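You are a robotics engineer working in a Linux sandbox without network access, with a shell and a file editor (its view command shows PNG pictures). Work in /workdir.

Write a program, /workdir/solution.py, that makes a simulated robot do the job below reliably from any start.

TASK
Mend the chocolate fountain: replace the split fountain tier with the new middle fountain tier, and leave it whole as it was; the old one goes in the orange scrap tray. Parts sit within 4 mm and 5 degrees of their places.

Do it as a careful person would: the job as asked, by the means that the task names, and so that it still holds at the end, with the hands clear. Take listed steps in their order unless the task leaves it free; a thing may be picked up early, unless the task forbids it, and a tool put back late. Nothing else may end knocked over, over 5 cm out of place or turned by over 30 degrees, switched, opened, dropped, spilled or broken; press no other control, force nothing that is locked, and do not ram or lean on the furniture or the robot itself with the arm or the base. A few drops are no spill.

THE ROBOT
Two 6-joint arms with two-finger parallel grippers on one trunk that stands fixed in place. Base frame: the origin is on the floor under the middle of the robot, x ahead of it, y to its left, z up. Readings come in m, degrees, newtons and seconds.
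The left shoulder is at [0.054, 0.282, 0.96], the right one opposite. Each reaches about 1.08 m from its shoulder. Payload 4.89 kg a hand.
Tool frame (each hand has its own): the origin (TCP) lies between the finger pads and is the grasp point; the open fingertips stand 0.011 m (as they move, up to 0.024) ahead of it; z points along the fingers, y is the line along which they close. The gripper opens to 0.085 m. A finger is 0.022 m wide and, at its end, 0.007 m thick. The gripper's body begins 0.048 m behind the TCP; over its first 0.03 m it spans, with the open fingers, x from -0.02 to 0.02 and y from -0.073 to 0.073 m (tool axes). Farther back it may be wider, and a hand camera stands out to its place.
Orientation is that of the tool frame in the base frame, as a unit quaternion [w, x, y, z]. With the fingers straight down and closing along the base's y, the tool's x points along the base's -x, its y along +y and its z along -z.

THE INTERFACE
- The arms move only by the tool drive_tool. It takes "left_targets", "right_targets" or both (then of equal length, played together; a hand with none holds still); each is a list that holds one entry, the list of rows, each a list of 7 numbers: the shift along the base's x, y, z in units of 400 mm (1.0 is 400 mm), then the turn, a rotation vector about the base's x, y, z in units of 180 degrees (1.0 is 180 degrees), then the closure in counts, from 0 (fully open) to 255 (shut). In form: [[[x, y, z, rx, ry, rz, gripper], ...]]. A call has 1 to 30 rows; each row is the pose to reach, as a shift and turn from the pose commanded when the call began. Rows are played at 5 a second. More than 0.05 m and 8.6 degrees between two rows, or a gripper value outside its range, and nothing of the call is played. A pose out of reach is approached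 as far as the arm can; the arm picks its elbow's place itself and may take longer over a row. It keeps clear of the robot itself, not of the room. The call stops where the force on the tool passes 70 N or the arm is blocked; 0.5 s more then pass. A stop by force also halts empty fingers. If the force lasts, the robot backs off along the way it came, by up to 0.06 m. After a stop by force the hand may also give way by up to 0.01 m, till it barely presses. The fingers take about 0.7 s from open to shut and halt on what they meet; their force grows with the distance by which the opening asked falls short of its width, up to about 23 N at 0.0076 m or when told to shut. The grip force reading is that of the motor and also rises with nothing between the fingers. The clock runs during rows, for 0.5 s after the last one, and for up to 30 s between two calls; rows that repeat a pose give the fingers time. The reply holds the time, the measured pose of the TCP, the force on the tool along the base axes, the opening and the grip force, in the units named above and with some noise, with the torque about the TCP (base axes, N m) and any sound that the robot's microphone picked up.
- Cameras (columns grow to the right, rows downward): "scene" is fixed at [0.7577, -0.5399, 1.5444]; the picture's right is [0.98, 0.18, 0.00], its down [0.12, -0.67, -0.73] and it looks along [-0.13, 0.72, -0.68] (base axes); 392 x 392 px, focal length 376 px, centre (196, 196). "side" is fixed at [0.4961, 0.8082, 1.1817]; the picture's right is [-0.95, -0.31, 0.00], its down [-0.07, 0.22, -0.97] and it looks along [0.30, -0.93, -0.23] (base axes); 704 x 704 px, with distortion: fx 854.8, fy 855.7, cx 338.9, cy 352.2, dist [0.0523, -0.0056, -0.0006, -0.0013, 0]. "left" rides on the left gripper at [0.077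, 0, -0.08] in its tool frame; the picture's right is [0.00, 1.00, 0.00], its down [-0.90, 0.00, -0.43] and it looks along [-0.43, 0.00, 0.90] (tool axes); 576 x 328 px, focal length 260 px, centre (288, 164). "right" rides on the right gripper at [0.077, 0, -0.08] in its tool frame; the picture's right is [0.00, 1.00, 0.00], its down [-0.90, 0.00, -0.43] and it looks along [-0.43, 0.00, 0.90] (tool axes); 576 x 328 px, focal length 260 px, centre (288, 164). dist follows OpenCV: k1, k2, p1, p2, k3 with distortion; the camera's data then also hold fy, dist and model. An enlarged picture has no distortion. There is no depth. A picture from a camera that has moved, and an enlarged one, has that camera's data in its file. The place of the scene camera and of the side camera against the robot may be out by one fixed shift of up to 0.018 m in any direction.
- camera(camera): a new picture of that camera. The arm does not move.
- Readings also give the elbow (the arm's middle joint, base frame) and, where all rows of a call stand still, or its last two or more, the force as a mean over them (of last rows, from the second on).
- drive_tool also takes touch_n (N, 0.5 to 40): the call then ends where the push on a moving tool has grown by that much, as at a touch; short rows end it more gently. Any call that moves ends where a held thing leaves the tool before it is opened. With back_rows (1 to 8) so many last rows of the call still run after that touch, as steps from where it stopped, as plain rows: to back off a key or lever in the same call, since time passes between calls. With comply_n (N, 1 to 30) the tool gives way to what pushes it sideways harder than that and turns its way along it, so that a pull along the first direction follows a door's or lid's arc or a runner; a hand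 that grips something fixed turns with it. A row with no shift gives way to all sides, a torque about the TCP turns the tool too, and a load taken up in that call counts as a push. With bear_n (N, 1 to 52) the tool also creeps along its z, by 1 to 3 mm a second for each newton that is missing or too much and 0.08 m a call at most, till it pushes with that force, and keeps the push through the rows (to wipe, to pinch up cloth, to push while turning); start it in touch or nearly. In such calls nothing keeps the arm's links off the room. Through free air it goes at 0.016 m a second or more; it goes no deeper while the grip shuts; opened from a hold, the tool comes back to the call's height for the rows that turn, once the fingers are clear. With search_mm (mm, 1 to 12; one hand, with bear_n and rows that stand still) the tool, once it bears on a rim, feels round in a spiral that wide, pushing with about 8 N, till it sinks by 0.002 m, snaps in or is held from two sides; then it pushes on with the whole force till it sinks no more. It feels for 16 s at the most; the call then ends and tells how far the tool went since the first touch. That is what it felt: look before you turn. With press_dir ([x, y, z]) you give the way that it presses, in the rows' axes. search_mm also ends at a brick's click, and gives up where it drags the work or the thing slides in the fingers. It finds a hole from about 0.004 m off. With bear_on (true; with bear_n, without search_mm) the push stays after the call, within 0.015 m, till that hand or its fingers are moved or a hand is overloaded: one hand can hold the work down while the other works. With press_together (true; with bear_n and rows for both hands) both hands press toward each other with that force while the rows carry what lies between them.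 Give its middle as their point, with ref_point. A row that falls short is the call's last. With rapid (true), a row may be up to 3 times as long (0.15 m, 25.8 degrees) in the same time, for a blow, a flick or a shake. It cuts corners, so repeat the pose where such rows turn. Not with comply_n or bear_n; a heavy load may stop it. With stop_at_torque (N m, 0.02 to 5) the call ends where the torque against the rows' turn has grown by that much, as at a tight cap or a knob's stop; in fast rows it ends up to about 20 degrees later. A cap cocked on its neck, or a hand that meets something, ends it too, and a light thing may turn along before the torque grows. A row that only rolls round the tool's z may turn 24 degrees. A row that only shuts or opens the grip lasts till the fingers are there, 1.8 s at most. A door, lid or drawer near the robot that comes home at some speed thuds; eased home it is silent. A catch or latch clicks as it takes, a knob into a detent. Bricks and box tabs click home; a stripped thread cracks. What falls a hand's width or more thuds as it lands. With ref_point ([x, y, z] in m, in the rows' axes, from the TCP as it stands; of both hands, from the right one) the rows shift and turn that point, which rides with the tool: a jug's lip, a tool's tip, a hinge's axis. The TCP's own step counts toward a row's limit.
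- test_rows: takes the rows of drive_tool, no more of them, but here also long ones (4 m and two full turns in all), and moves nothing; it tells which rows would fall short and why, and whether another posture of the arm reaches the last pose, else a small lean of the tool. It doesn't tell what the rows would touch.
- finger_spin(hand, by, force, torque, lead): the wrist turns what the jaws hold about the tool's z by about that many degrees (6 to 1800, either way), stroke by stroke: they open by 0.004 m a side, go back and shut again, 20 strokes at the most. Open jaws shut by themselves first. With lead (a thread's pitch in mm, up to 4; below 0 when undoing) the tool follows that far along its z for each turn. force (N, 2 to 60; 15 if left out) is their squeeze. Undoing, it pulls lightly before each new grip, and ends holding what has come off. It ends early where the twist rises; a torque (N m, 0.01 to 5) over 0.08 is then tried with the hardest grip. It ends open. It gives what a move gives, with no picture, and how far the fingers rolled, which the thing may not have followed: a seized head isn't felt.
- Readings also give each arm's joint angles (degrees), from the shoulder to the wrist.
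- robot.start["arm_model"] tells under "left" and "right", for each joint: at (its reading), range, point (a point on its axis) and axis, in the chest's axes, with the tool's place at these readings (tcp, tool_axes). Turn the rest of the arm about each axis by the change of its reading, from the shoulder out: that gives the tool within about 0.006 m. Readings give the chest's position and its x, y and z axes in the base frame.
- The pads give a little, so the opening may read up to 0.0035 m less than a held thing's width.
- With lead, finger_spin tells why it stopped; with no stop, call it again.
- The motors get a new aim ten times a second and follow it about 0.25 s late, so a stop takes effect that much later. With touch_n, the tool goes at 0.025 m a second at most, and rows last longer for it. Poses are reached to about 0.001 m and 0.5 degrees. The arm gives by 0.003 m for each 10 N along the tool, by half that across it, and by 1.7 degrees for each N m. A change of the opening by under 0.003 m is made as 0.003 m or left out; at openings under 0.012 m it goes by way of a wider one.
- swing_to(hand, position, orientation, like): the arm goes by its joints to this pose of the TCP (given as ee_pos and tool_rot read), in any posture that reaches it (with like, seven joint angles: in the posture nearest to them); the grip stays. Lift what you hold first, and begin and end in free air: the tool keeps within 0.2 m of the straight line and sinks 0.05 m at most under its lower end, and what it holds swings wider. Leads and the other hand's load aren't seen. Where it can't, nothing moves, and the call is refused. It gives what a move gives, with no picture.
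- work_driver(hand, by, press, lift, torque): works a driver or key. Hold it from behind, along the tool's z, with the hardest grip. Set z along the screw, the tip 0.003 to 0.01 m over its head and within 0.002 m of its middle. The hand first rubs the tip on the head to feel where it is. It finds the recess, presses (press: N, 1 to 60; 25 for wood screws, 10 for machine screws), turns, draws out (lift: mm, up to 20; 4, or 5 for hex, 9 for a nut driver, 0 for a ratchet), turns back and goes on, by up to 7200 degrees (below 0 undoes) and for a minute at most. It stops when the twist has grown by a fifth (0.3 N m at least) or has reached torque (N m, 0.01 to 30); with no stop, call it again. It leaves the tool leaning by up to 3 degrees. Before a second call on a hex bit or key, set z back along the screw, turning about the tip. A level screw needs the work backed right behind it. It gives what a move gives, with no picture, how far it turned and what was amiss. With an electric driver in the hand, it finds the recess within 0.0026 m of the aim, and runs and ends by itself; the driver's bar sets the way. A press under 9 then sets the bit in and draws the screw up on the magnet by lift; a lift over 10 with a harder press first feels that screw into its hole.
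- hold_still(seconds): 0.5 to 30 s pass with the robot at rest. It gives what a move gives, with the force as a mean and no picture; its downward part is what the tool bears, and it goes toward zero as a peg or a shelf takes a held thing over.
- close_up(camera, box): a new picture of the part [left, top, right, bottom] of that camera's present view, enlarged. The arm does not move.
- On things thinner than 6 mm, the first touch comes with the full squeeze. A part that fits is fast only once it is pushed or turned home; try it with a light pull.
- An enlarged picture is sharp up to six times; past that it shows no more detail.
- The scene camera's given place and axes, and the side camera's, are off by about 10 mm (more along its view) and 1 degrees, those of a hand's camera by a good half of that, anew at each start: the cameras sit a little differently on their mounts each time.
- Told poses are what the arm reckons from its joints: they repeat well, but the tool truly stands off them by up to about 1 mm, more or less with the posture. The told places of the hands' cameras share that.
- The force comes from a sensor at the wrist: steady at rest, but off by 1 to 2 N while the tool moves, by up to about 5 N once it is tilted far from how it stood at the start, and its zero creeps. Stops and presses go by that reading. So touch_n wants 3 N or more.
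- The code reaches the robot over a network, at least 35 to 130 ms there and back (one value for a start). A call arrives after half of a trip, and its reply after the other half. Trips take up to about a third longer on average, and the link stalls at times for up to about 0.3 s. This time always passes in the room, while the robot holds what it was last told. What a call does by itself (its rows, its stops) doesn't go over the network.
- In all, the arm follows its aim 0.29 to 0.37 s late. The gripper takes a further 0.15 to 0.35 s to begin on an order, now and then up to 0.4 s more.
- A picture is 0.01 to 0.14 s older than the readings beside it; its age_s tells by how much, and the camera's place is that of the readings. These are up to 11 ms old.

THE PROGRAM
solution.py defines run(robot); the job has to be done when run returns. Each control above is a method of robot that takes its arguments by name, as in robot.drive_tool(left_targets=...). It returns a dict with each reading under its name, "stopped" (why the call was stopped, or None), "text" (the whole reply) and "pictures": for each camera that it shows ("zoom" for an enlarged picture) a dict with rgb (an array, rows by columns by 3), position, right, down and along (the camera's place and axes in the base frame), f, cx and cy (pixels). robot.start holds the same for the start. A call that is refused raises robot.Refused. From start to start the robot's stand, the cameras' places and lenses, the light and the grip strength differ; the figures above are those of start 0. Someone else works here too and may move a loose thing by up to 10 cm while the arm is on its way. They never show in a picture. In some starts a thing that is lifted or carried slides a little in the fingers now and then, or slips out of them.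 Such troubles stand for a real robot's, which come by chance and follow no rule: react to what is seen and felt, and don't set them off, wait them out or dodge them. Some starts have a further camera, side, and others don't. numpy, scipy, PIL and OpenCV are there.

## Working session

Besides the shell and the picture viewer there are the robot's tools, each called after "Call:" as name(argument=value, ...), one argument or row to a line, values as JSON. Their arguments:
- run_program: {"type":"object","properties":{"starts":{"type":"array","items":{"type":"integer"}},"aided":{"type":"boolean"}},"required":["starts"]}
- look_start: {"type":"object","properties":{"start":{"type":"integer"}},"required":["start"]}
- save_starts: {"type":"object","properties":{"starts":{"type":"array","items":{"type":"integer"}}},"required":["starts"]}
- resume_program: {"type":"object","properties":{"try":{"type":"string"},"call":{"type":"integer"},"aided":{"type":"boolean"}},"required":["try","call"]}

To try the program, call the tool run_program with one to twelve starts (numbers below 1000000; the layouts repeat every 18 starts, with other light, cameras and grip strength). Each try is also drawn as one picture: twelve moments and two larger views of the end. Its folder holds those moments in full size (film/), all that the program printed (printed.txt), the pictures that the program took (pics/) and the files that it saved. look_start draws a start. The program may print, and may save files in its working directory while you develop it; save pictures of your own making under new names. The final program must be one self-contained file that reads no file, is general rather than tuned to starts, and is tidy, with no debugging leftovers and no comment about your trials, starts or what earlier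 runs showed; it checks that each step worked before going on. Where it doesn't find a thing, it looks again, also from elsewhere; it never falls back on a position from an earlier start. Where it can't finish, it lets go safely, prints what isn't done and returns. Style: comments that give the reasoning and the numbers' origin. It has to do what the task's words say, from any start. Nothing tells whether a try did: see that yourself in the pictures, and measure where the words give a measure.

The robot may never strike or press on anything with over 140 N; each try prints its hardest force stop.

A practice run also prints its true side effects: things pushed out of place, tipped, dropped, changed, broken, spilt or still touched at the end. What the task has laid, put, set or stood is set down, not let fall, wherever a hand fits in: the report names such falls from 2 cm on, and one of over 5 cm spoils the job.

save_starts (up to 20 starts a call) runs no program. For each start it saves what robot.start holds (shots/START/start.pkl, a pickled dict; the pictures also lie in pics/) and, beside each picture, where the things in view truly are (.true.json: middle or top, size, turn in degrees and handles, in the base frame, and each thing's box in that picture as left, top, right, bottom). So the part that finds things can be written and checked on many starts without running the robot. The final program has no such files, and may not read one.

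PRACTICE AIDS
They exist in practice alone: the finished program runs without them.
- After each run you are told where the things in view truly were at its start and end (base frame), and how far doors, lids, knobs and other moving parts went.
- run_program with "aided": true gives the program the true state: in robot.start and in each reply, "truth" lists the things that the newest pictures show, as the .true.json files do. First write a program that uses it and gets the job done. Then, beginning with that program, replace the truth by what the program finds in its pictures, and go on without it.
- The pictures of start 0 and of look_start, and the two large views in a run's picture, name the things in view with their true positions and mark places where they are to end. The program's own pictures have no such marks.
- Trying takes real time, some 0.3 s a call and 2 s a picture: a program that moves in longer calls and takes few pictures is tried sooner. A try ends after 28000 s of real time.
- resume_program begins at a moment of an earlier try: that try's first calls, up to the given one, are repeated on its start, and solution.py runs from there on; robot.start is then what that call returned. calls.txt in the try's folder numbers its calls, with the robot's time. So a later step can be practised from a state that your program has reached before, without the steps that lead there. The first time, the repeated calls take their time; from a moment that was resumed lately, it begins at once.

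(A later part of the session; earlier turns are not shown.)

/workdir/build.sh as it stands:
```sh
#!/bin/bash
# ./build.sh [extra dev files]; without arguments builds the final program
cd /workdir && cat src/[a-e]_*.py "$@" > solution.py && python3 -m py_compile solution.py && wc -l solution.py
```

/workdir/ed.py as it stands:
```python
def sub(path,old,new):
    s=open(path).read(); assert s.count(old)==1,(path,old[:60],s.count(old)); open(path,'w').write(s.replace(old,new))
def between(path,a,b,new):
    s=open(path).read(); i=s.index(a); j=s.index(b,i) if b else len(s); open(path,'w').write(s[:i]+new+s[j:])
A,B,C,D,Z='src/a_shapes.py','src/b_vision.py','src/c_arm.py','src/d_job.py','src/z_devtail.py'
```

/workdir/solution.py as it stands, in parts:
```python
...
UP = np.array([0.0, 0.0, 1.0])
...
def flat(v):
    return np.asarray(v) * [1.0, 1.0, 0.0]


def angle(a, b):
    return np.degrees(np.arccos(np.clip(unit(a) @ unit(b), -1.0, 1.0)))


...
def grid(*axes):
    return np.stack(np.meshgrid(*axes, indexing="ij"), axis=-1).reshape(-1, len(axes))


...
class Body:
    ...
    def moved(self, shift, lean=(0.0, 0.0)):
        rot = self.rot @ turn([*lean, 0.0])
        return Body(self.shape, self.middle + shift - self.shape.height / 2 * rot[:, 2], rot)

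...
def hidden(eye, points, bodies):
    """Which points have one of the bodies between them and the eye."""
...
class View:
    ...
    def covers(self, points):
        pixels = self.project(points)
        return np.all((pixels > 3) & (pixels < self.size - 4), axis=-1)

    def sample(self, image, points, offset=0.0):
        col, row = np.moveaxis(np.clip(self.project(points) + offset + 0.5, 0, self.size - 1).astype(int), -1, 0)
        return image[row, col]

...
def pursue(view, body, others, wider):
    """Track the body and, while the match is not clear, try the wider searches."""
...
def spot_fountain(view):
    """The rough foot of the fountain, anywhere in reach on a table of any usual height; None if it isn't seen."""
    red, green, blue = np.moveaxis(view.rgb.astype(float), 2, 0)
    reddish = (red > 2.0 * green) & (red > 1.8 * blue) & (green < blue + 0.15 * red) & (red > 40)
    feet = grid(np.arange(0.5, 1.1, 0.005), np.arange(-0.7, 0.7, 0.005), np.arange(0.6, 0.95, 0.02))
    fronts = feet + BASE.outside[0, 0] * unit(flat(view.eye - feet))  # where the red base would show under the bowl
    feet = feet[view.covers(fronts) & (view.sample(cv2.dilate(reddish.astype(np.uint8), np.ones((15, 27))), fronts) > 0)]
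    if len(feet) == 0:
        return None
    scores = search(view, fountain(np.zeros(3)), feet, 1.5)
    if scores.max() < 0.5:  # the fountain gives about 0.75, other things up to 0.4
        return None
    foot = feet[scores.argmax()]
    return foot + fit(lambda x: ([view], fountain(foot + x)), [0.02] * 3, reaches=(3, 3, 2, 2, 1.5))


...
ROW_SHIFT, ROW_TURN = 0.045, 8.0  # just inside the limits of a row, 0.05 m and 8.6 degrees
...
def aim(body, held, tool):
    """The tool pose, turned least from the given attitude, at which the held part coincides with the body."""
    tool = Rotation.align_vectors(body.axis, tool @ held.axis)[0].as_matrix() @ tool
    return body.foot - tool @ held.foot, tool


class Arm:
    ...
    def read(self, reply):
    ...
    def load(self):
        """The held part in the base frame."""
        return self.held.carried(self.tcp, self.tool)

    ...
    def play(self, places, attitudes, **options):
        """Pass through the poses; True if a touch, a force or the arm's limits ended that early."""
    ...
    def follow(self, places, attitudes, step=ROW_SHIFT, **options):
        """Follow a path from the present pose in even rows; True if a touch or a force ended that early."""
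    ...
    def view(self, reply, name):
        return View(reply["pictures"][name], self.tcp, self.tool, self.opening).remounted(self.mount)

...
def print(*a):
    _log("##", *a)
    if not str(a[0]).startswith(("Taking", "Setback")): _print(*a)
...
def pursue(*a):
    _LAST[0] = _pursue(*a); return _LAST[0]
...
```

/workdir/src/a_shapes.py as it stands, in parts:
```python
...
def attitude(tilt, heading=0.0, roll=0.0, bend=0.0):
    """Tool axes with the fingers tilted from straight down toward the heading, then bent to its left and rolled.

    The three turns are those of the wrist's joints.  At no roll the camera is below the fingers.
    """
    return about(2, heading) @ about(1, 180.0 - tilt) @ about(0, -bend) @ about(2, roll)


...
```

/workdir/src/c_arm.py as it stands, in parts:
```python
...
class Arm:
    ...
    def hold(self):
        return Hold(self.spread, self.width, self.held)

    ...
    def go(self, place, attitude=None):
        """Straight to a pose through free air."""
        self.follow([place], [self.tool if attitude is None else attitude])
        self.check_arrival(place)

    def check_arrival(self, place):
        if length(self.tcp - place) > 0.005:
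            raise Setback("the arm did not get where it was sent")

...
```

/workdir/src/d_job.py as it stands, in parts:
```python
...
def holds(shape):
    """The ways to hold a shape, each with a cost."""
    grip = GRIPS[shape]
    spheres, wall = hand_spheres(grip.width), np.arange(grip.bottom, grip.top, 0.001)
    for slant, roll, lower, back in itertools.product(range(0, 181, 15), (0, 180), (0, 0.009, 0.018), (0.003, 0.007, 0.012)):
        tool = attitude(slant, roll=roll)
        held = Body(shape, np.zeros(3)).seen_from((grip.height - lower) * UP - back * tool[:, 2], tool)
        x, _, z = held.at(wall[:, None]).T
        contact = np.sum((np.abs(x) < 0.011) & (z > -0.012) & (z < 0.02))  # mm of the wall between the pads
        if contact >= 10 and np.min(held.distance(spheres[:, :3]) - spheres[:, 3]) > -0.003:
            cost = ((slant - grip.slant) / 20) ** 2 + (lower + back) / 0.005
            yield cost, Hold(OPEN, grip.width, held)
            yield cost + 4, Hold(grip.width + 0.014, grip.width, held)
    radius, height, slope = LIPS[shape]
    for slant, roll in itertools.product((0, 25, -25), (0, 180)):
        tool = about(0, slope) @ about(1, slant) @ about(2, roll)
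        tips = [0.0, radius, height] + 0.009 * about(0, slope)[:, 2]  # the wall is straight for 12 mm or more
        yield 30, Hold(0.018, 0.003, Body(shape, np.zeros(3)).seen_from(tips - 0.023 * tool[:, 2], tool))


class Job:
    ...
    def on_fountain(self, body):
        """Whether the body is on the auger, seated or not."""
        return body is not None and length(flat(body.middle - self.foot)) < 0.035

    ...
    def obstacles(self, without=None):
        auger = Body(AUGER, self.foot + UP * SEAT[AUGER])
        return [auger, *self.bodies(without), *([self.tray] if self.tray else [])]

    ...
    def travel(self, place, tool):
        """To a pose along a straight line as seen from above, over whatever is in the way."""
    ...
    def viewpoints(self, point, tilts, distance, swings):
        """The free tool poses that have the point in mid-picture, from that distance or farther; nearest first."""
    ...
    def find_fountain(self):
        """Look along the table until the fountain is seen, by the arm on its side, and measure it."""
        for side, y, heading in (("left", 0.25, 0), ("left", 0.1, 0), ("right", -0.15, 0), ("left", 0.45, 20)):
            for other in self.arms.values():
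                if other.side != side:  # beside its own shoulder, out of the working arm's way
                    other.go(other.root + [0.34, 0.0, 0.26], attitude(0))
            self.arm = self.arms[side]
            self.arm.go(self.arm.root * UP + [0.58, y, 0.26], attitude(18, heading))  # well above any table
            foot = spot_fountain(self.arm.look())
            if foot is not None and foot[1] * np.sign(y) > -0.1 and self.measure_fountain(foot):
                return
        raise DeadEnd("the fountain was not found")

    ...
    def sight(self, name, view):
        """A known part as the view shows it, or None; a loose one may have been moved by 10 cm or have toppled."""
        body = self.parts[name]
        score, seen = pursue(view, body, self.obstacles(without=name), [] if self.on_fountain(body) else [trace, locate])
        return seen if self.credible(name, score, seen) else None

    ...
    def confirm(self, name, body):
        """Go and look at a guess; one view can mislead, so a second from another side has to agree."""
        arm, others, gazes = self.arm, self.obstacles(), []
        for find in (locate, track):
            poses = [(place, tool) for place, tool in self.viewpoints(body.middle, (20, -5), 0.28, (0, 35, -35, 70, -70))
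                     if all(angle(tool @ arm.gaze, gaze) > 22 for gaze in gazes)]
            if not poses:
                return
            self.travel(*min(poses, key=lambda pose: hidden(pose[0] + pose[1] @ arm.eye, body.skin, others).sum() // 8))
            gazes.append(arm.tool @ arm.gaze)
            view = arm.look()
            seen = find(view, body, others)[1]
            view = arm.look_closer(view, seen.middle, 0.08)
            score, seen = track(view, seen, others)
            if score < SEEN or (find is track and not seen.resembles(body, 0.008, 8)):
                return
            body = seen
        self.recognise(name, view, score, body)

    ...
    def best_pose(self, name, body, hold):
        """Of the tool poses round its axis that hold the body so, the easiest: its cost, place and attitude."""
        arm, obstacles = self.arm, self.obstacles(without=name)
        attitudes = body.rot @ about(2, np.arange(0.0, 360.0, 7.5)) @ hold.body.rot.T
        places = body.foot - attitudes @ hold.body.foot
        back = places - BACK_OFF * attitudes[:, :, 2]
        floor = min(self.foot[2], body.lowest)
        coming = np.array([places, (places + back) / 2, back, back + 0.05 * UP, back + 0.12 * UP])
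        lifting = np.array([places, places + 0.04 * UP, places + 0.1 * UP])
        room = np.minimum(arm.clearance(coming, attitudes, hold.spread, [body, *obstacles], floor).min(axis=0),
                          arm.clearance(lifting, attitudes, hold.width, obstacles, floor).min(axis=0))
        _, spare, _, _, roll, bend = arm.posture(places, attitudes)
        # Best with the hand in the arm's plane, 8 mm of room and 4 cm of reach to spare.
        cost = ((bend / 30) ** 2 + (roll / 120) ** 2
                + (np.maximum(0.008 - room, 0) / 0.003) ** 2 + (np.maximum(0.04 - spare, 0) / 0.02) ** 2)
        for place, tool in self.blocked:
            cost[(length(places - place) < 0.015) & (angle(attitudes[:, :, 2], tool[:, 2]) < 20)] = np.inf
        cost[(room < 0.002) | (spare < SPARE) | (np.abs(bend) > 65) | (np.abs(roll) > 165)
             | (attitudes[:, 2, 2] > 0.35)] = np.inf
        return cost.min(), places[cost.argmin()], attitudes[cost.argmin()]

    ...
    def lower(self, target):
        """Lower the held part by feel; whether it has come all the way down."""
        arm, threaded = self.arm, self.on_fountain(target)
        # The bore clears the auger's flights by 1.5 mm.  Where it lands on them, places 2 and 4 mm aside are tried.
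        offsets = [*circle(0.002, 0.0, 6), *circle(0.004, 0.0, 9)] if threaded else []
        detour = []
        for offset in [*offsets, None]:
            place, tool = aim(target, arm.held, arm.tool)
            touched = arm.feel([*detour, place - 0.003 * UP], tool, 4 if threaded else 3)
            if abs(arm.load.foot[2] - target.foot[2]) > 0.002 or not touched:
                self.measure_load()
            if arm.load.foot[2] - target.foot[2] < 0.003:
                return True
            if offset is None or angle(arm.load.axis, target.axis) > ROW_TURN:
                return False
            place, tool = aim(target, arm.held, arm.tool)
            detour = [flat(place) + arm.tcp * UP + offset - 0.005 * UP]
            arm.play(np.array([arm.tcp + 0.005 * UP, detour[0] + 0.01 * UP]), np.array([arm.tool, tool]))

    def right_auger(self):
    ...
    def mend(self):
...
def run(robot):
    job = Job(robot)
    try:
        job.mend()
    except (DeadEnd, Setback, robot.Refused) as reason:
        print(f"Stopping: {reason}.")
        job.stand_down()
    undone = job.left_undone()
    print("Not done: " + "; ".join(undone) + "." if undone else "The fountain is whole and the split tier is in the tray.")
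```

```bash
cd /workdir && cp -r src src_v4 && cat > /tmp/e1.py <<'EOF'
import sys; sys.path.insert(0,'/workdir')
from ed import *
sub(D,'''            if arm.load.foot[2] - target.foot[2] < 0.003:
                return True
            if offset is None or angle(arm.load.axis, target.axis) > ROW_TURN:
                return False
            place, tool = aim(target, arm.held, arm.tool)
            detour = [flat(place) + arm.tcp * UP + offset - 0.005 * UP]
            arm.play(np.array([arm.tcp + 0.005 * UP, detour[0] + 0.01 * UP]), np.array([arm.tool, tool]))
''','''            high = arm.load.foot[2] - target.foot[2]
            if high < 0.003:
                return True
            if offset is None or angle(arm.load.axis, target.axis) > 20:  # leaning more, it would bind on the auger
                return False
            place, tool = aim(target.moved(offset + high * UP), arm.held, arm.tool)
            arm.follow([arm.tcp + 0.005 * UP, place + 0.005 * UP], [arm.tool, tool], step=0.003)
            detour = [place - 0.005 * UP]
''')
sub(B,'''    feet = feet[view.covers(fronts) & (view.sample(cv2.dilate(reddish.astype(np.uint8), np.ones((15, 27))), fronts) > 0)]
''','''    near_red = cv2.dilate(reddish.astype(np.uint8), np.ones((15, 27))) > 0
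    feet = feet[view.covers(fronts) & view.sample(near_red, fronts)]
''')
sub(D,'''    for slant, roll, lower, back in itertools.product(range(0, 181, 15), (0, 180), (0, 0.009, 0.018), (0.003, 0.007, 0.012)):
''','''    for slant, roll, lower, back in grid(range(0, 181, 15), (0, 180), (0, 0.009, 0.018), (0.003, 0.007, 0.012)):
''')
sub(D,'''        score, seen = pursue(view, body, self.obstacles(without=name), [] if self.on_fountain(body) else [trace, locate])
''','''        wider = [] if self.on_fountain(body) else [trace, locate]
        score, seen = pursue(view, body, self.obstacles(without=name), wider)
''')
sub(D,'''            poses = [(place, tool) for place, tool in self.viewpoints(body.middle, (20, -5), 0.28, (0, 35, -35, 70, -70))
                     if all(angle(tool @ arm.gaze, gaze) > 22 for gaze in gazes)]
            if not poses:
                return
            self.travel(*min(poses, key=lambda pose: hidden(pose[0] + pose[1] @ arm.eye, body.skin, others).sum() // 8))
''','''            poses = self.viewpoints(body.middle, (20, -5), 0.28, (0, 35, -35, 70, -70))
            poses = [pose for pose in poses if all(angle(pose[1] @ arm.gaze, gaze) > 22 for gaze in gazes)]
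            if not poses:
                return
            covered = [hidden(place + tool @ arm.eye, body.skin, others).sum() // 8 for place, tool in poses]
            self.travel(*poses[np.argmin(covered)])
''')
sub(D,'''    print("Not done: " + "; ".join(undone) + "." if undone else "The fountain is whole and the split tier is in the tray.")''',
'''    print(f"Not done: {'; '.join(undone)}." if undone else "The fountain is whole and the split tier is in the tray.")''')
EOF
python3 /tmp/e1.py
for f in src/[a-c]_*.py; do python3 - "$f" <<'EOF'
import sys
p=sys.argv[1]; s=open(p).read().rstrip('\n')+'\n\n\n'; open(p,'w').write(s)
EOF
done
python3 - <<'EOF'
p='/workdir/src/d_job.py'; s=open(p).read().rstrip('\n')+'\n'; open(p,'w').write(s)
EOF
./build.sh && awk 'length>120 {print FILENAME": "FNR": "length}' solution.py; python3 -m pyflakes solution.py 2>&1 | head; python3 -m pycodestyle --max-line-length=120 solution.py 2>&1 | head; python3 -c "import numpy, scipy, cv2; print(numpy.__version__, scipy.__version__, cv2.__version__)"
python3 - <<'EOF'
import re,ast
s=open('/workdir/solution.py').read()
t=ast.parse(s)
names=set()
for n in ast.walk(t):
    if isinstance(n,(ast.FunctionDef,ast.ClassDef)): names.add(n.name)
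    if isinstance(n,ast.Name) and isinstance(n.ctx,ast.Store): names.add(n.id)
    if isinstance(n,ast.Attribute) and isinstance(n.ctx,ast.Store): names.add(n.attr)
for k in sorted(names):
    if len(re.findall(r'\b'+re.escape(k)+r'\b',s))<2: print('once',k)
EOF
```

```text
1340 solution.py
python3.13: No module named pyflakes
python3.13: No module named pycodestyle
2.3.5 1.16.1 4.12.0
```

```bash
cd /workdir && ./build.sh src/z_devtail.py && grep -c "_DROP" solution.py
```

```text
1396 solution.py
0
```

Call:
run_program(
  starts=[100,101,102,103,104,105,106,107,108,109,110,111],
)

```text
start 100: the program ran to its end; ended at 190 s after 111 calls; force stops 0; side effects: none; picture: runs/021_start100/film.png
truly, at the start (base frame, m): large fountain tier middle [0.84, 0.12, 0.868], turned -90.0 degrees; middle fountain tier middle [0.725, -0.08, 0.776], turned -90.0 degrees; small fountain tier middle [0.84, 0.12, 0.96], turned -90.0 degrees; fountain auger middle [0.84, 0.12, 0.911], turned -90.0 degrees; fountain crown middle [0.84, 0.12, 0.995], turned -90.0 degrees; split fountain tier middle [0.84, 0.12, 0.914], turned -90.0 degrees; orange scrap tray top [0.875, -0.215, 0.753], turned -90.0 degrees
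truly, at the end (base frame, m): large fountain tier middle [0.84, 0.12, 0.868], turned -90.0 degrees; middle fountain tier middle [0.84, 0.12, 0.914], turned -75.0 degrees; small fountain tier middle [0.84, 0.12, 0.96], turned -89.0 degrees; fountain auger middle [0.84, 0.12, 0.911], turned -92.0 degrees; fountain crown middle [0.84, 0.119, 0.995], turned -89.0 degrees; split fountain tier middle [0.873, -0.217, 0.78], turned -96.0 degrees; orange scrap tray top [0.875, -0.215, 0.753], turned -90.0 degrees; chocolate fountain base middle [0.84, 0.12, 0.799], turned -90.0 degrees; fountain kit board middle [0.8, 0.12, 0.759], turned -90.0 degrees
The fountain is whole and the split tier is in the tray.
t 190.0 pics 44

start 101: the program ran to its end; ended at 189 s after 111 calls; force stops 0; side effects: none; picture: runs/021_start101/film.png
truly, at the start (base frame, m): large fountain tier middle [0.84, 0.17, 0.868], turned -90.0 degrees; middle fountain tier middle [0.725, -0.03, 0.776], turned -90.0 degrees; small fountain tier middle [0.84, 0.17, 0.96], turned -90.0 degrees; fountain auger middle [0.84, 0.17, 0.911], turned -90.0 degrees; fountain crown middle [0.84, 0.17, 0.995], turned -90.0 degrees; split fountain tier middle [0.84, 0.17, 0.914], turned -90.0 degrees; orange scrap tray top [0.875, -0.165, 0.753], turned -90.0 degrees
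truly, at the end (base frame, m): large fountain tier middle [0.84, 0.17, 0.868], turned -90.0 degrees; middle fountain tier middle [0.84, 0.17, 0.914], turned -76.0 degrees; small fountain tier middle [0.839, 0.17, 0.96], turned -90.0 degrees; fountain auger middle [0.84, 0.17, 0.911], turned -90.0 degrees; fountain crown middle [0.84, 0.169, 0.995], turned -89.0 degrees; split fountain tier middle [0.876, -0.165, 0.78], turned -105.0 degrees; orange scrap tray top [0.875, -0.165, 0.753], turned -90.0 degrees; chocolate fountain base middle [0.84, 0.17, 0.799], turned -90.0 degrees; fountain kit board middle [0.8, 0.17, 0.759], turned -90.0 degrees
The fountain is whole and the split tier is in the tray.
t 189.2 pics 44

start 102: the program ran to its end; ended at 227 s after 136 calls; force stops 0; side effects: none; picture: runs/021_start102/film.png
truly, at the start (base frame, m): large fountain tier middle [0.84, 0.22, 0.868], turned -90.0 degrees; middle fountain tier middle [0.725, 0.02, 0.776], turned -90.0 degrees; small fountain tier middle [0.84, 0.22, 0.96], turned -90.0 degrees; fountain auger middle [0.84, 0.22, 0.911], turned -90.0 degrees; fountain crown middle [0.84, 0.22, 0.995], turned -90.0 degrees; split fountain tier middle [0.84, 0.22, 0.914], turned -90.0 degrees; orange scrap tray top [0.875, -0.115, 0.753], turned -90.0 degrees
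truly, at the end (base frame, m): large fountain tier middle [0.84, 0.22, 0.868], turned -90.0 degrees; middle fountain tier middle [0.84, 0.221, 0.914], turned -75.0 degrees; small fountain tier middle [0.841, 0.22, 0.96], turned -86.0 degrees; fountain auger middle [0.84, 0.22, 0.911], turned -90.0 degrees; fountain crown middle [0.84, 0.22, 0.995], turned -89.0 degrees; split fountain tier middle [0.876, -0.116, 0.78], turned -100.0 degrees; orange scrap tray top [0.875, -0.115, 0.753], turned -90.0 degrees; chocolate fountain base middle [0.84, 0.22, 0.799], turned -90.0 degrees; fountain kit board middle [0.8, 0.22, 0.759], turned -90.0 degrees
The fountain is whole and the split tier is in the tray.
t 227.3 pics 50

start 103: the program ran to its end; ended at 179 s after 111 calls; force stops 0; side effects: none; picture: runs/021_start103/film.png
truly, at the start (base frame, m): large fountain tier middle [0.84, 0.12, 0.868], turned -90.0 degrees; middle fountain tier middle [0.725, -0.08, 0.776], turned -90.0 degrees; small fountain tier middle [0.84, 0.12, 0.96], turned -90.0 degrees; fountain auger middle [0.84, 0.12, 0.911], turned -90.0 degrees; fountain crown middle [0.84, 0.12, 0.995], turned -90.0 degrees; split fountain tier middle [0.84, 0.12, 0.914], turned -90.0 degrees; orange scrap tray top [0.875, -0.215, 0.753], turned -90.0 degrees
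truly, at the end (base frame, m): large fountain tier middle [0.84, 0.12, 0.868], turned -90.0 degrees; middle fountain tier middle [0.84, 0.12, 0.914], turned -75.0 degrees; small fountain tier middle [0.84, 0.12, 0.96], turned -89.0 degrees; fountain auger middle [0.84, 0.12, 0.911], turned -90.0 degrees; fountain crown middle [0.84, 0.119, 0.995], turned -88.0 degrees; split fountain tier middle [0.877, -0.217, 0.78], turned -97.0 degrees; orange scrap tray top [0.875, -0.215, 0.753], turned -90.0 degrees; chocolate fountain base middle [0.84, 0.12, 0.799], turned -90.0 degrees; fountain kit board middle [0.8, 0.12, 0.759], turned -90.0 degrees
The fountain is whole and the split tier is in the tray.
t 179.1 pics 44

start 104: the program ran to its end; ended at 191 s after 111 calls; force stops 0; side effects: none; picture: runs/021_start104/film.png
truly, at the start (base frame, m): large fountain tier middle [0.84, 0.17, 0.868], turned -90.0 degrees; middle fountain tier middle [0.725, -0.03, 0.776], turned -90.0 degrees; small fountain tier middle [0.84, 0.17, 0.96], turned -90.0 degrees; fountain auger middle [0.84, 0.17, 0.911], turned -90.0 degrees; fountain crown middle [0.84, 0.17, 0.995], turned -90.0 degrees; split fountain tier middle [0.84, 0.17, 0.914], turned -90.0 degrees; orange scrap tray top [0.875, -0.165, 0.753], turned -90.0 degrees
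truly, at the end (base frame, m): large fountain tier middle [0.84, 0.17, 0.868], turned -90.0 degrees; middle fountain tier middle [0.84, 0.171, 0.914], turned -76.0 degrees; small fountain tier middle [0.84, 0.171, 0.96], turned -90.0 degrees; fountain auger middle [0.84, 0.17, 0.911], turned -90.0 degrees; fountain crown middle [0.84, 0.17, 0.995], turned -90.0 degrees; split fountain tier middle [0.875, -0.164, 0.78], turned -105.0 degrees; orange scrap tray top [0.875, -0.165, 0.753], turned -90.0 degrees; chocolate fountain base middle [0.84, 0.17, 0.799], turned -90.0 degrees; fountain kit board middle [0.8, 0.17, 0.759], turned -90.0 degrees
The fountain is whole and the split tier is in the tray.
t 191.1 pics 44

start 105: the program ran to its end; ended at 196 s after 115 calls; force stops 0; side effects: none; picture: runs/021_start105/film.png
truly, at the start (base frame, m): large fountain tier middle [0.84, 0.22, 0.868], turned -90.0 degrees; middle fountain tier middle [0.725, 0.02, 0.776], turned -90.0 degrees; small fountain tier middle [0.84, 0.22, 0.96], turned -90.0 degrees; fountain auger middle [0.84, 0.22, 0.911], turned -90.0 degrees; fountain crown middle [0.84, 0.22, 0.995], turned -90.0 degrees; split fountain tier middle [0.84, 0.22, 0.914], turned -90.0 degrees; orange scrap tray top [0.875, -0.115, 0.753], turned -90.0 degrees
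truly, at the end (base frame, m): large fountain tier middle [0.84, 0.22, 0.868], turned -90.0 degrees; middle fountain tier middle [0.84, 0.22, 0.914], turned -75.0 degrees; small fountain tier middle [0.84, 0.219, 0.96], turned -103.0 degrees; fountain auger middle [0.84, 0.22, 0.911], turned -90.0 degrees; fountain crown middle [0.84, 0.219, 0.995], turned -89.0 degrees; split fountain tier middle [0.876, -0.118, 0.78], turned -104.0 degrees; orange scrap tray top [0.875, -0.115, 0.753], turned -90.0 degrees; chocolate fountain base middle [0.84, 0.22, 0.799], turned -90.0 degrees; fountain kit board middle [0.8, 0.22, 0.759], turned -90.0 degrees
The fountain is whole and the split tier is in the tray.
t 196.1 pics 46

start 106: the program ran to its end; ended at 198 s after 116 calls; force stops 0; side effects: none; picture: runs/021_start106/film.png
truly, at the start (base frame, m): large fountain tier middle [0.84, 0.12, 0.868], turned -90.0 degrees; middle fountain tier middle [0.725, -0.08, 0.776], turned -90.0 degrees; small fountain tier middle [0.84, 0.12, 0.96], turned -90.0 degrees; fountain auger middle [0.84, 0.12, 0.911], turned -90.0 degrees; fountain crown middle [0.84, 0.12, 0.995], turned -90.0 degrees; split fountain tier middle [0.84, 0.12, 0.914], turned -90.0 degrees; orange scrap tray top [0.875, -0.215, 0.753], turned -90.0 degrees
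truly, at the end (base frame, m): large fountain tier middle [0.84, 0.121, 0.868], turned -89.0 degrees; middle fountain tier middle [0.84, 0.121, 0.914], turned -120.0 degrees; small fountain tier middle [0.84, 0.12, 0.96], turned -88.0 degrees; fountain auger middle [0.84, 0.12, 0.911], turned -92.0 degrees; fountain crown middle [0.84, 0.121, 0.995], turned -88.0 degrees; split fountain tier middle [0.879, -0.214, 0.78], turned -96.0 degrees; orange scrap tray top [0.875, -0.215, 0.753], turned -90.0 degrees; chocolate fountain base middle [0.84, 0.12, 0.799], turned -90.0 degrees; fountain kit board middle [0.8, 0.12, 0.759], turned -90.0 degrees
The fountain is whole and the split tier is in the tray.
t 198.3 pics 46

start 107: the program ran to its end; ended at 186 s after 111 calls; force stops 0; side effects: none; picture: runs/021_start107/film.png
truly, at the start (base frame, m): large fountain tier middle [0.84, 0.17, 0.868], turned -90.0 degrees; middle fountain tier middle [0.725, -0.03, 0.776], turned -90.0 degrees; small fountain tier middle [0.84, 0.17, 0.96], turned -90.0 degrees; fountain auger middle [0.84, 0.17, 0.911], turned -90.0 degrees; fountain crown middle [0.84, 0.17, 0.995], turned -90.0 degrees; split fountain tier middle [0.84, 0.17, 0.914], turned -90.0 degrees; orange scrap tray top [0.875, -0.165, 0.753], turned -90.0 degrees
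truly, at the end (base frame, m): large fountain tier middle [0.84, 0.17, 0.868], turned -90.0 degrees; middle fountain tier middle [0.84, 0.17, 0.914], turned -75.0 degrees; small fountain tier middle [0.84, 0.17, 0.96], turned -89.0 degrees; fountain auger middle [0.84, 0.17, 0.911], turned -90.0 degrees; fountain crown middle [0.84, 0.169, 0.995], turned -90.0 degrees; split fountain tier middle [0.876, -0.164, 0.78], turned -105.0 degrees; orange scrap tray top [0.875, -0.165, 0.753], turned -90.0 degrees; chocolate fountain base middle [0.84, 0.17, 0.799], turned -90.0 degrees; fountain kit board middle [0.8, 0.17, 0.759], turned -90.0 degrees
The fountain is whole and the split tier is in the tray.
t 186.1 pics 44

start 108: the program ran to its end; ended at 253 s after 136 calls; force stops 0; side effects: none; picture: runs/021_start108/film.png
truly, at the start (base frame, m): large fountain tier middle [0.84, 0.22, 0.868], turned -90.0 degrees; middle fountain tier middle [0.725, 0.02, 0.776], turned -90.0 degrees; small fountain tier middle [0.84, 0.22, 0.96], turned -90.0 degrees; fountain auger middle [0.84, 0.22, 0.911], turned -90.0 degrees; fountain crown middle [0.84, 0.22, 0.995], turned -90.0 degrees; split fountain tier middle [0.84, 0.22, 0.914], turned -90.0 degrees; orange scrap tray top [0.875, -0.115, 0.753], turned -90.0 degrees
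truly, at the end (base frame, m): large fountain tier middle [0.84, 0.22, 0.868], turned -90.0 degrees; middle fountain tier middle [0.84, 0.22, 0.914], turned -78.0 degrees; small fountain tier middle [0.839, 0.22, 0.96], turned -85.0 degrees; fountain auger middle [0.84, 0.22, 0.911], turned -90.0 degrees; fountain crown middle [0.839, 0.221, 0.995], turned -89.0 degrees; split fountain tier middle [0.873, -0.116, 0.78], turned -105.0 degrees; orange scrap tray top [0.875, -0.115, 0.753], turned -90.0 degrees; chocolate fountain base middle [0.84, 0.22, 0.799], turned -90.0 degrees; fountain kit board middle [0.8, 0.22, 0.759], turned -90.0 degrees
The fountain is whole and the split tier is in the tray.
t 252.3 pics 50

start 109: the program ran to its end; ended at 184 s after 111 calls; force stops 0; side effects: none; picture: runs/021_start109/film.png
truly, at the start (base frame, m): large fountain tier middle [0.84, 0.12, 0.868], turned -90.0 degrees; middle fountain tier middle [0.725, -0.08, 0.776], turned -90.0 degrees; small fountain tier middle [0.84, 0.12, 0.96], turned -90.0 degrees; fountain auger middle [0.84, 0.12, 0.911], turned -90.0 degrees; fountain crown middle [0.84, 0.12, 0.995], turned -90.0 degrees; split fountain tier middle [0.84, 0.12, 0.914], turned -90.0 degrees; orange scrap tray top [0.875, -0.215, 0.753], turned -90.0 degrees
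truly, at the end (base frame, m): large fountain tier middle [0.84, 0.12, 0.868], turned -89.0 degrees; middle fountain tier middle [0.84, 0.12, 0.914], turned -79.0 degrees; small fountain tier middle [0.839, 0.12, 0.96], turned -88.0 degrees; fountain auger middle [0.84, 0.12, 0.911], turned -90.0 degrees; fountain crown middle [0.84, 0.12, 0.995], turned -88.0 degrees; split fountain tier middle [0.874, -0.214, 0.78], turned -96.0 degrees; orange scrap tray top [0.875, -0.215, 0.753], turned -90.0 degrees; chocolate fountain base middle [0.84, 0.12, 0.799], turned -90.0 degrees; fountain kit board middle [0.8, 0.12, 0.759], turned -90.0 degrees
The fountain is whole and the split tier is in the tray.
t 183.5 pics 44

start 110: the program ran to its end; ended at 186 s after 111 calls; force stops 0; side effects: none; picture: runs/021_start110/film.png
truly, at the start (base frame, m): large fountain tier middle [0.84, 0.17, 0.868], turned -90.0 degrees; middle fountain tier middle [0.725, -0.03, 0.776], turned -90.0 degrees; small fountain tier middle [0.84, 0.17, 0.96], turned -90.0 degrees; fountain auger middle [0.84, 0.17, 0.911], turned -90.0 degrees; fountain crown middle [0.84, 0.17, 0.995], turned -90.0 degrees; split fountain tier middle [0.84, 0.17, 0.914], turned -90.0 degrees; orange scrap tray top [0.875, -0.165, 0.753], turned -90.0 degrees
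truly, at the end (base frame, m): large fountain tier middle [0.84, 0.17, 0.868], turned -90.0 degrees; middle fountain tier middle [0.84, 0.17, 0.914], turned -75.0 degrees; small fountain tier middle [0.841, 0.17, 0.96], turned -88.0 degrees; fountain auger middle [0.84, 0.17, 0.911], turned -90.0 degrees; fountain crown middle [0.839, 0.17, 0.995], turned -89.0 degrees; split fountain tier middle [0.876, -0.166, 0.78], turned -101.0 degrees; orange scrap tray top [0.875, -0.165, 0.753], turned -90.0 degrees; chocolate fountain base middle [0.84, 0.17, 0.799], turned -90.0 degrees; fountain kit board middle [0.8, 0.17, 0.759], turned -90.0 degrees
The fountain is whole and the split tier is in the tray.
t 185.6 pics 44

start 111: the program ran to its end; ended at 225 s after 133 calls; force stops 0; side effects: none; picture: runs/021_start111/film.png
truly, at the start (base frame, m): large fountain tier middle [0.84, 0.22, 0.868], turned -90.0 degrees; middle fountain tier middle [0.725, 0.02, 0.776], turned -90.0 degrees; small fountain tier middle [0.84, 0.22, 0.96], turned -90.0 degrees; fountain auger middle [0.84, 0.22, 0.911], turned -90.0 degrees; fountain crown middle [0.84, 0.22, 0.995], turned -90.0 degrees; split fountain tier middle [0.84, 0.22, 0.914], turned -90.0 degrees; orange scrap tray top [0.875, -0.115, 0.753], turned -90.0 degrees
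truly, at the end (base frame, m): large fountain tier middle [0.84, 0.22, 0.868], turned -90.0 degrees; middle fountain tier middle [0.84, 0.22, 0.914], turned -76.0 degrees; small fountain tier middle [0.84, 0.22, 0.96], turned -90.0 degrees; fountain auger middle [0.84, 0.22, 0.911], turned -90.0 degrees; fountain crown middle [0.84, 0.22, 0.995], turned -106.0 degrees; split fountain tier middle [0.875, -0.117, 0.78], turned -105.0 degrees; orange scrap tray top [0.875, -0.115, 0.753], turned -90.0 degrees; chocolate fountain base middle [0.84, 0.22, 0.799], turned -90.0 degrees; fountain kit board middle [0.8, 0.22, 0.759], turned -90.0 degrees
The fountain is whole and the split tier is in the tray.
t 224.9 pics 48
```

```bash
cd /workdir && python3 story.py 021; ls shots | head -3; python3 -c "
import json,glob
f=sorted(glob.glob('shots/*/**/*scene*.true.json',recursive=True)+glob.glob('start0/pics/*scene*.true.json'))[0]
print(f); print(open(f).read()[:2500])"
```

```text
021_start100
021_start101
021_start102
   142 left [] [0.8389 0.5147 0.8633] [-0.6, -0.9, -0.6] 0.0265
   142 ## it slipped out of the fingers. small tier.
   174 right_auger auger
021_start103
021_start104
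021_start105
021_start106
021_start107
021_start108
   161 left [] [0.8381 0.5144 0.8623] [0.6, 0.4, -0.8] 0.0276
   161 ## it slipped out of the fingers. small tier.
   196 right_auger auger
021_start109
021_start110
021_start111
   49.2 left [] [0.8393 0.2198 1.0522] [-0.7, -1.9, -0.1] 0.044
   49.2 ## it slipped out of the fingers. crown.
   146 right_auger auger
0
1
10
shots/0/pics/000_scene.true.json
{"time_s": 0.0, "things": [{"name": "large fountain tier", "centre": [0.84, 0.22, 0.868], "size": [0.136, 0.136, 0.054], "yaw": -90.0, "tilt": 0, "foot_top_z": [0.841, 0.895], "box": [250, 186, 301, 217]}, {"name": "middle fountain tier", "centre": [0.725, 0.02, 0.776], "size": [0.108, 0.108, 0.054], "yaw": -90.0, "tilt": 0, "foot_top_z": [0.749, 0.803], "box": [200, 255, 243, 293]}, {"name": "small fountain tier", "centre": [0.84, 0.22, 0.96], "size": [0.08, 0.08, 0.054], "yaw": -90.0, "tilt": 0, "foot_top_z": [0.933, 0.987], "box": [264, 156, 297, 183]}, {"name": "fountain auger", "centre": [0.84, 0.22, 0.911], "size": [0.021, 0.021, 0.192], "yaw": -90.0, "tilt": 0, "foot_top_z": [0.815, 1.007], "box": [281, 147, 288, 153]}, {"name": "fountain crown", "centre": [0.84, 0.22, 0.995], "size": [0.054, 0.051, 0.032], "yaw": -90.0, "tilt": 0, "foot_top_z": [0.979, 1.011], "box": [273, 140, 297, 160]}, {"name": "split fountain tier", "centre": [0.84, 0.22, 0.914], "size": [0.108, 0.108, 0.054], "yaw": -90.0, "tilt": 0, "foot_top_z": [0.887, 0.941], "box": [257, 174, 299, 200]}, {"name": "orange scrap tray", "top": [0.875, -0.115, 0.753], "size": [0.14, 0.14], "yaw": -90.0}]}
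```

View /workdir/runs/021_start108/film.png

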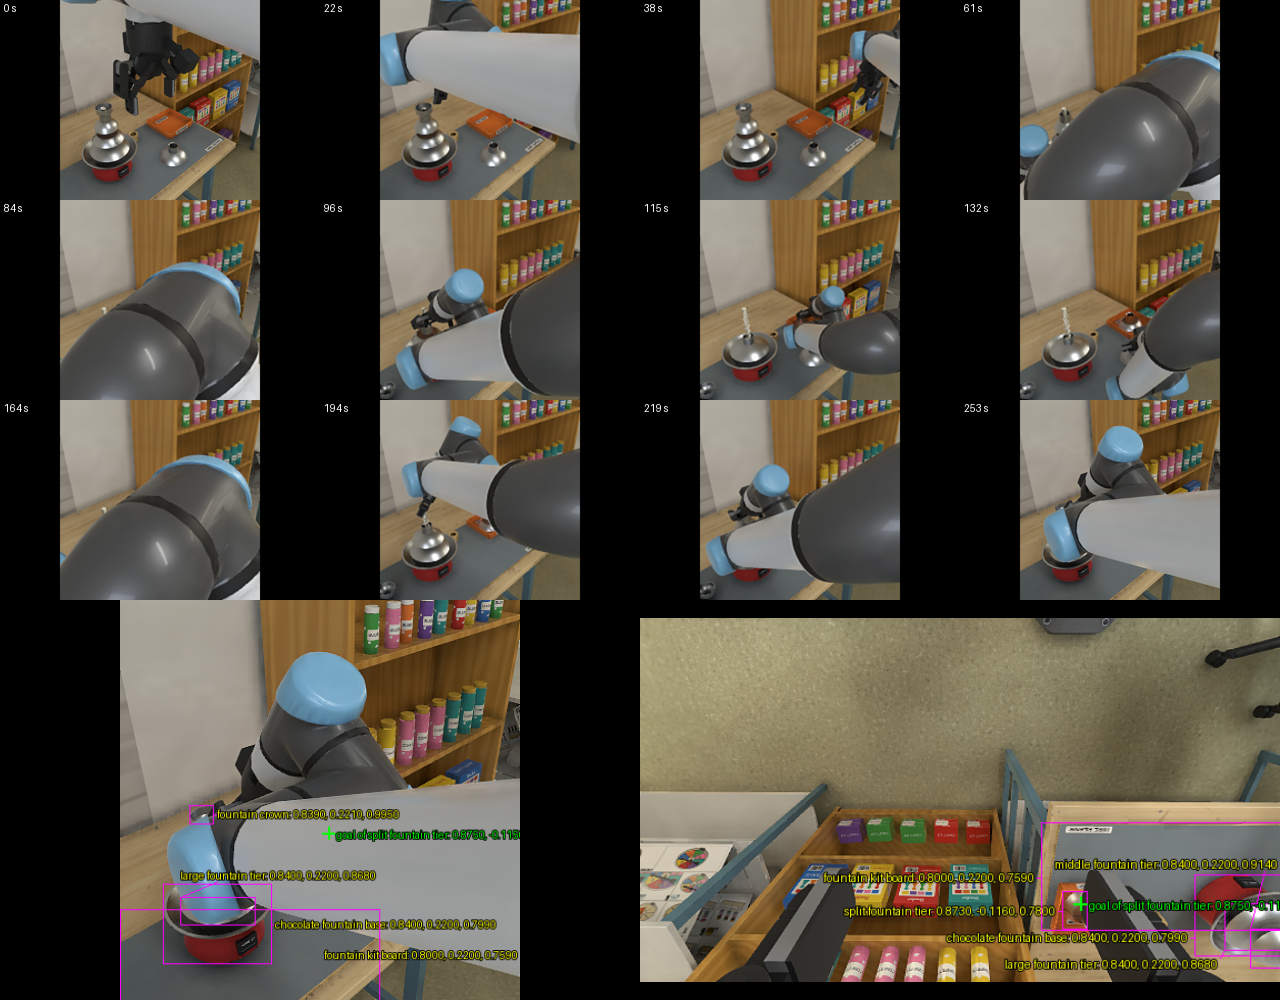

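```bash
cd /workdir && cat > /tmp/e2.py <<'EOF'
import sys; sys.path.insert(0,'/workdir')
from ed import *
sub(C,'''    def check_arrival(self, place):''','''    def park(self):
        """In front of its own shoulder, clear of the work and of the other arm."""
        self.go(self.root + [0.34, 0.0, 0.26], attitude(0))

    def check_arrival(self, place):''')
sub(D,'''                if other.side != side:  # beside its own shoulder, out of the working arm's way
                    other.go(other.root + [0.34, 0.0, 0.26], attitude(0))
''','''                if other.side != side:
                    other.park()
''')
sub(D,'''        job.mend()
    except''','''        job.mend()
        job.arm.park()
    except''')
sub(D,'''        for place, tool in self.blocked:
            cost[(length''','''        if hold.body is arm.held and self.on_fountain(body):
            cost[1:] += 1.0  # with the first pose, the part goes on turned about its axis as it was found
        for place, tool in self.blocked:
            cost[(length''')
EOF
python3 /tmp/e2.py && ./build.sh src/z_devtail.py
```

```text
1403 solution.py
```

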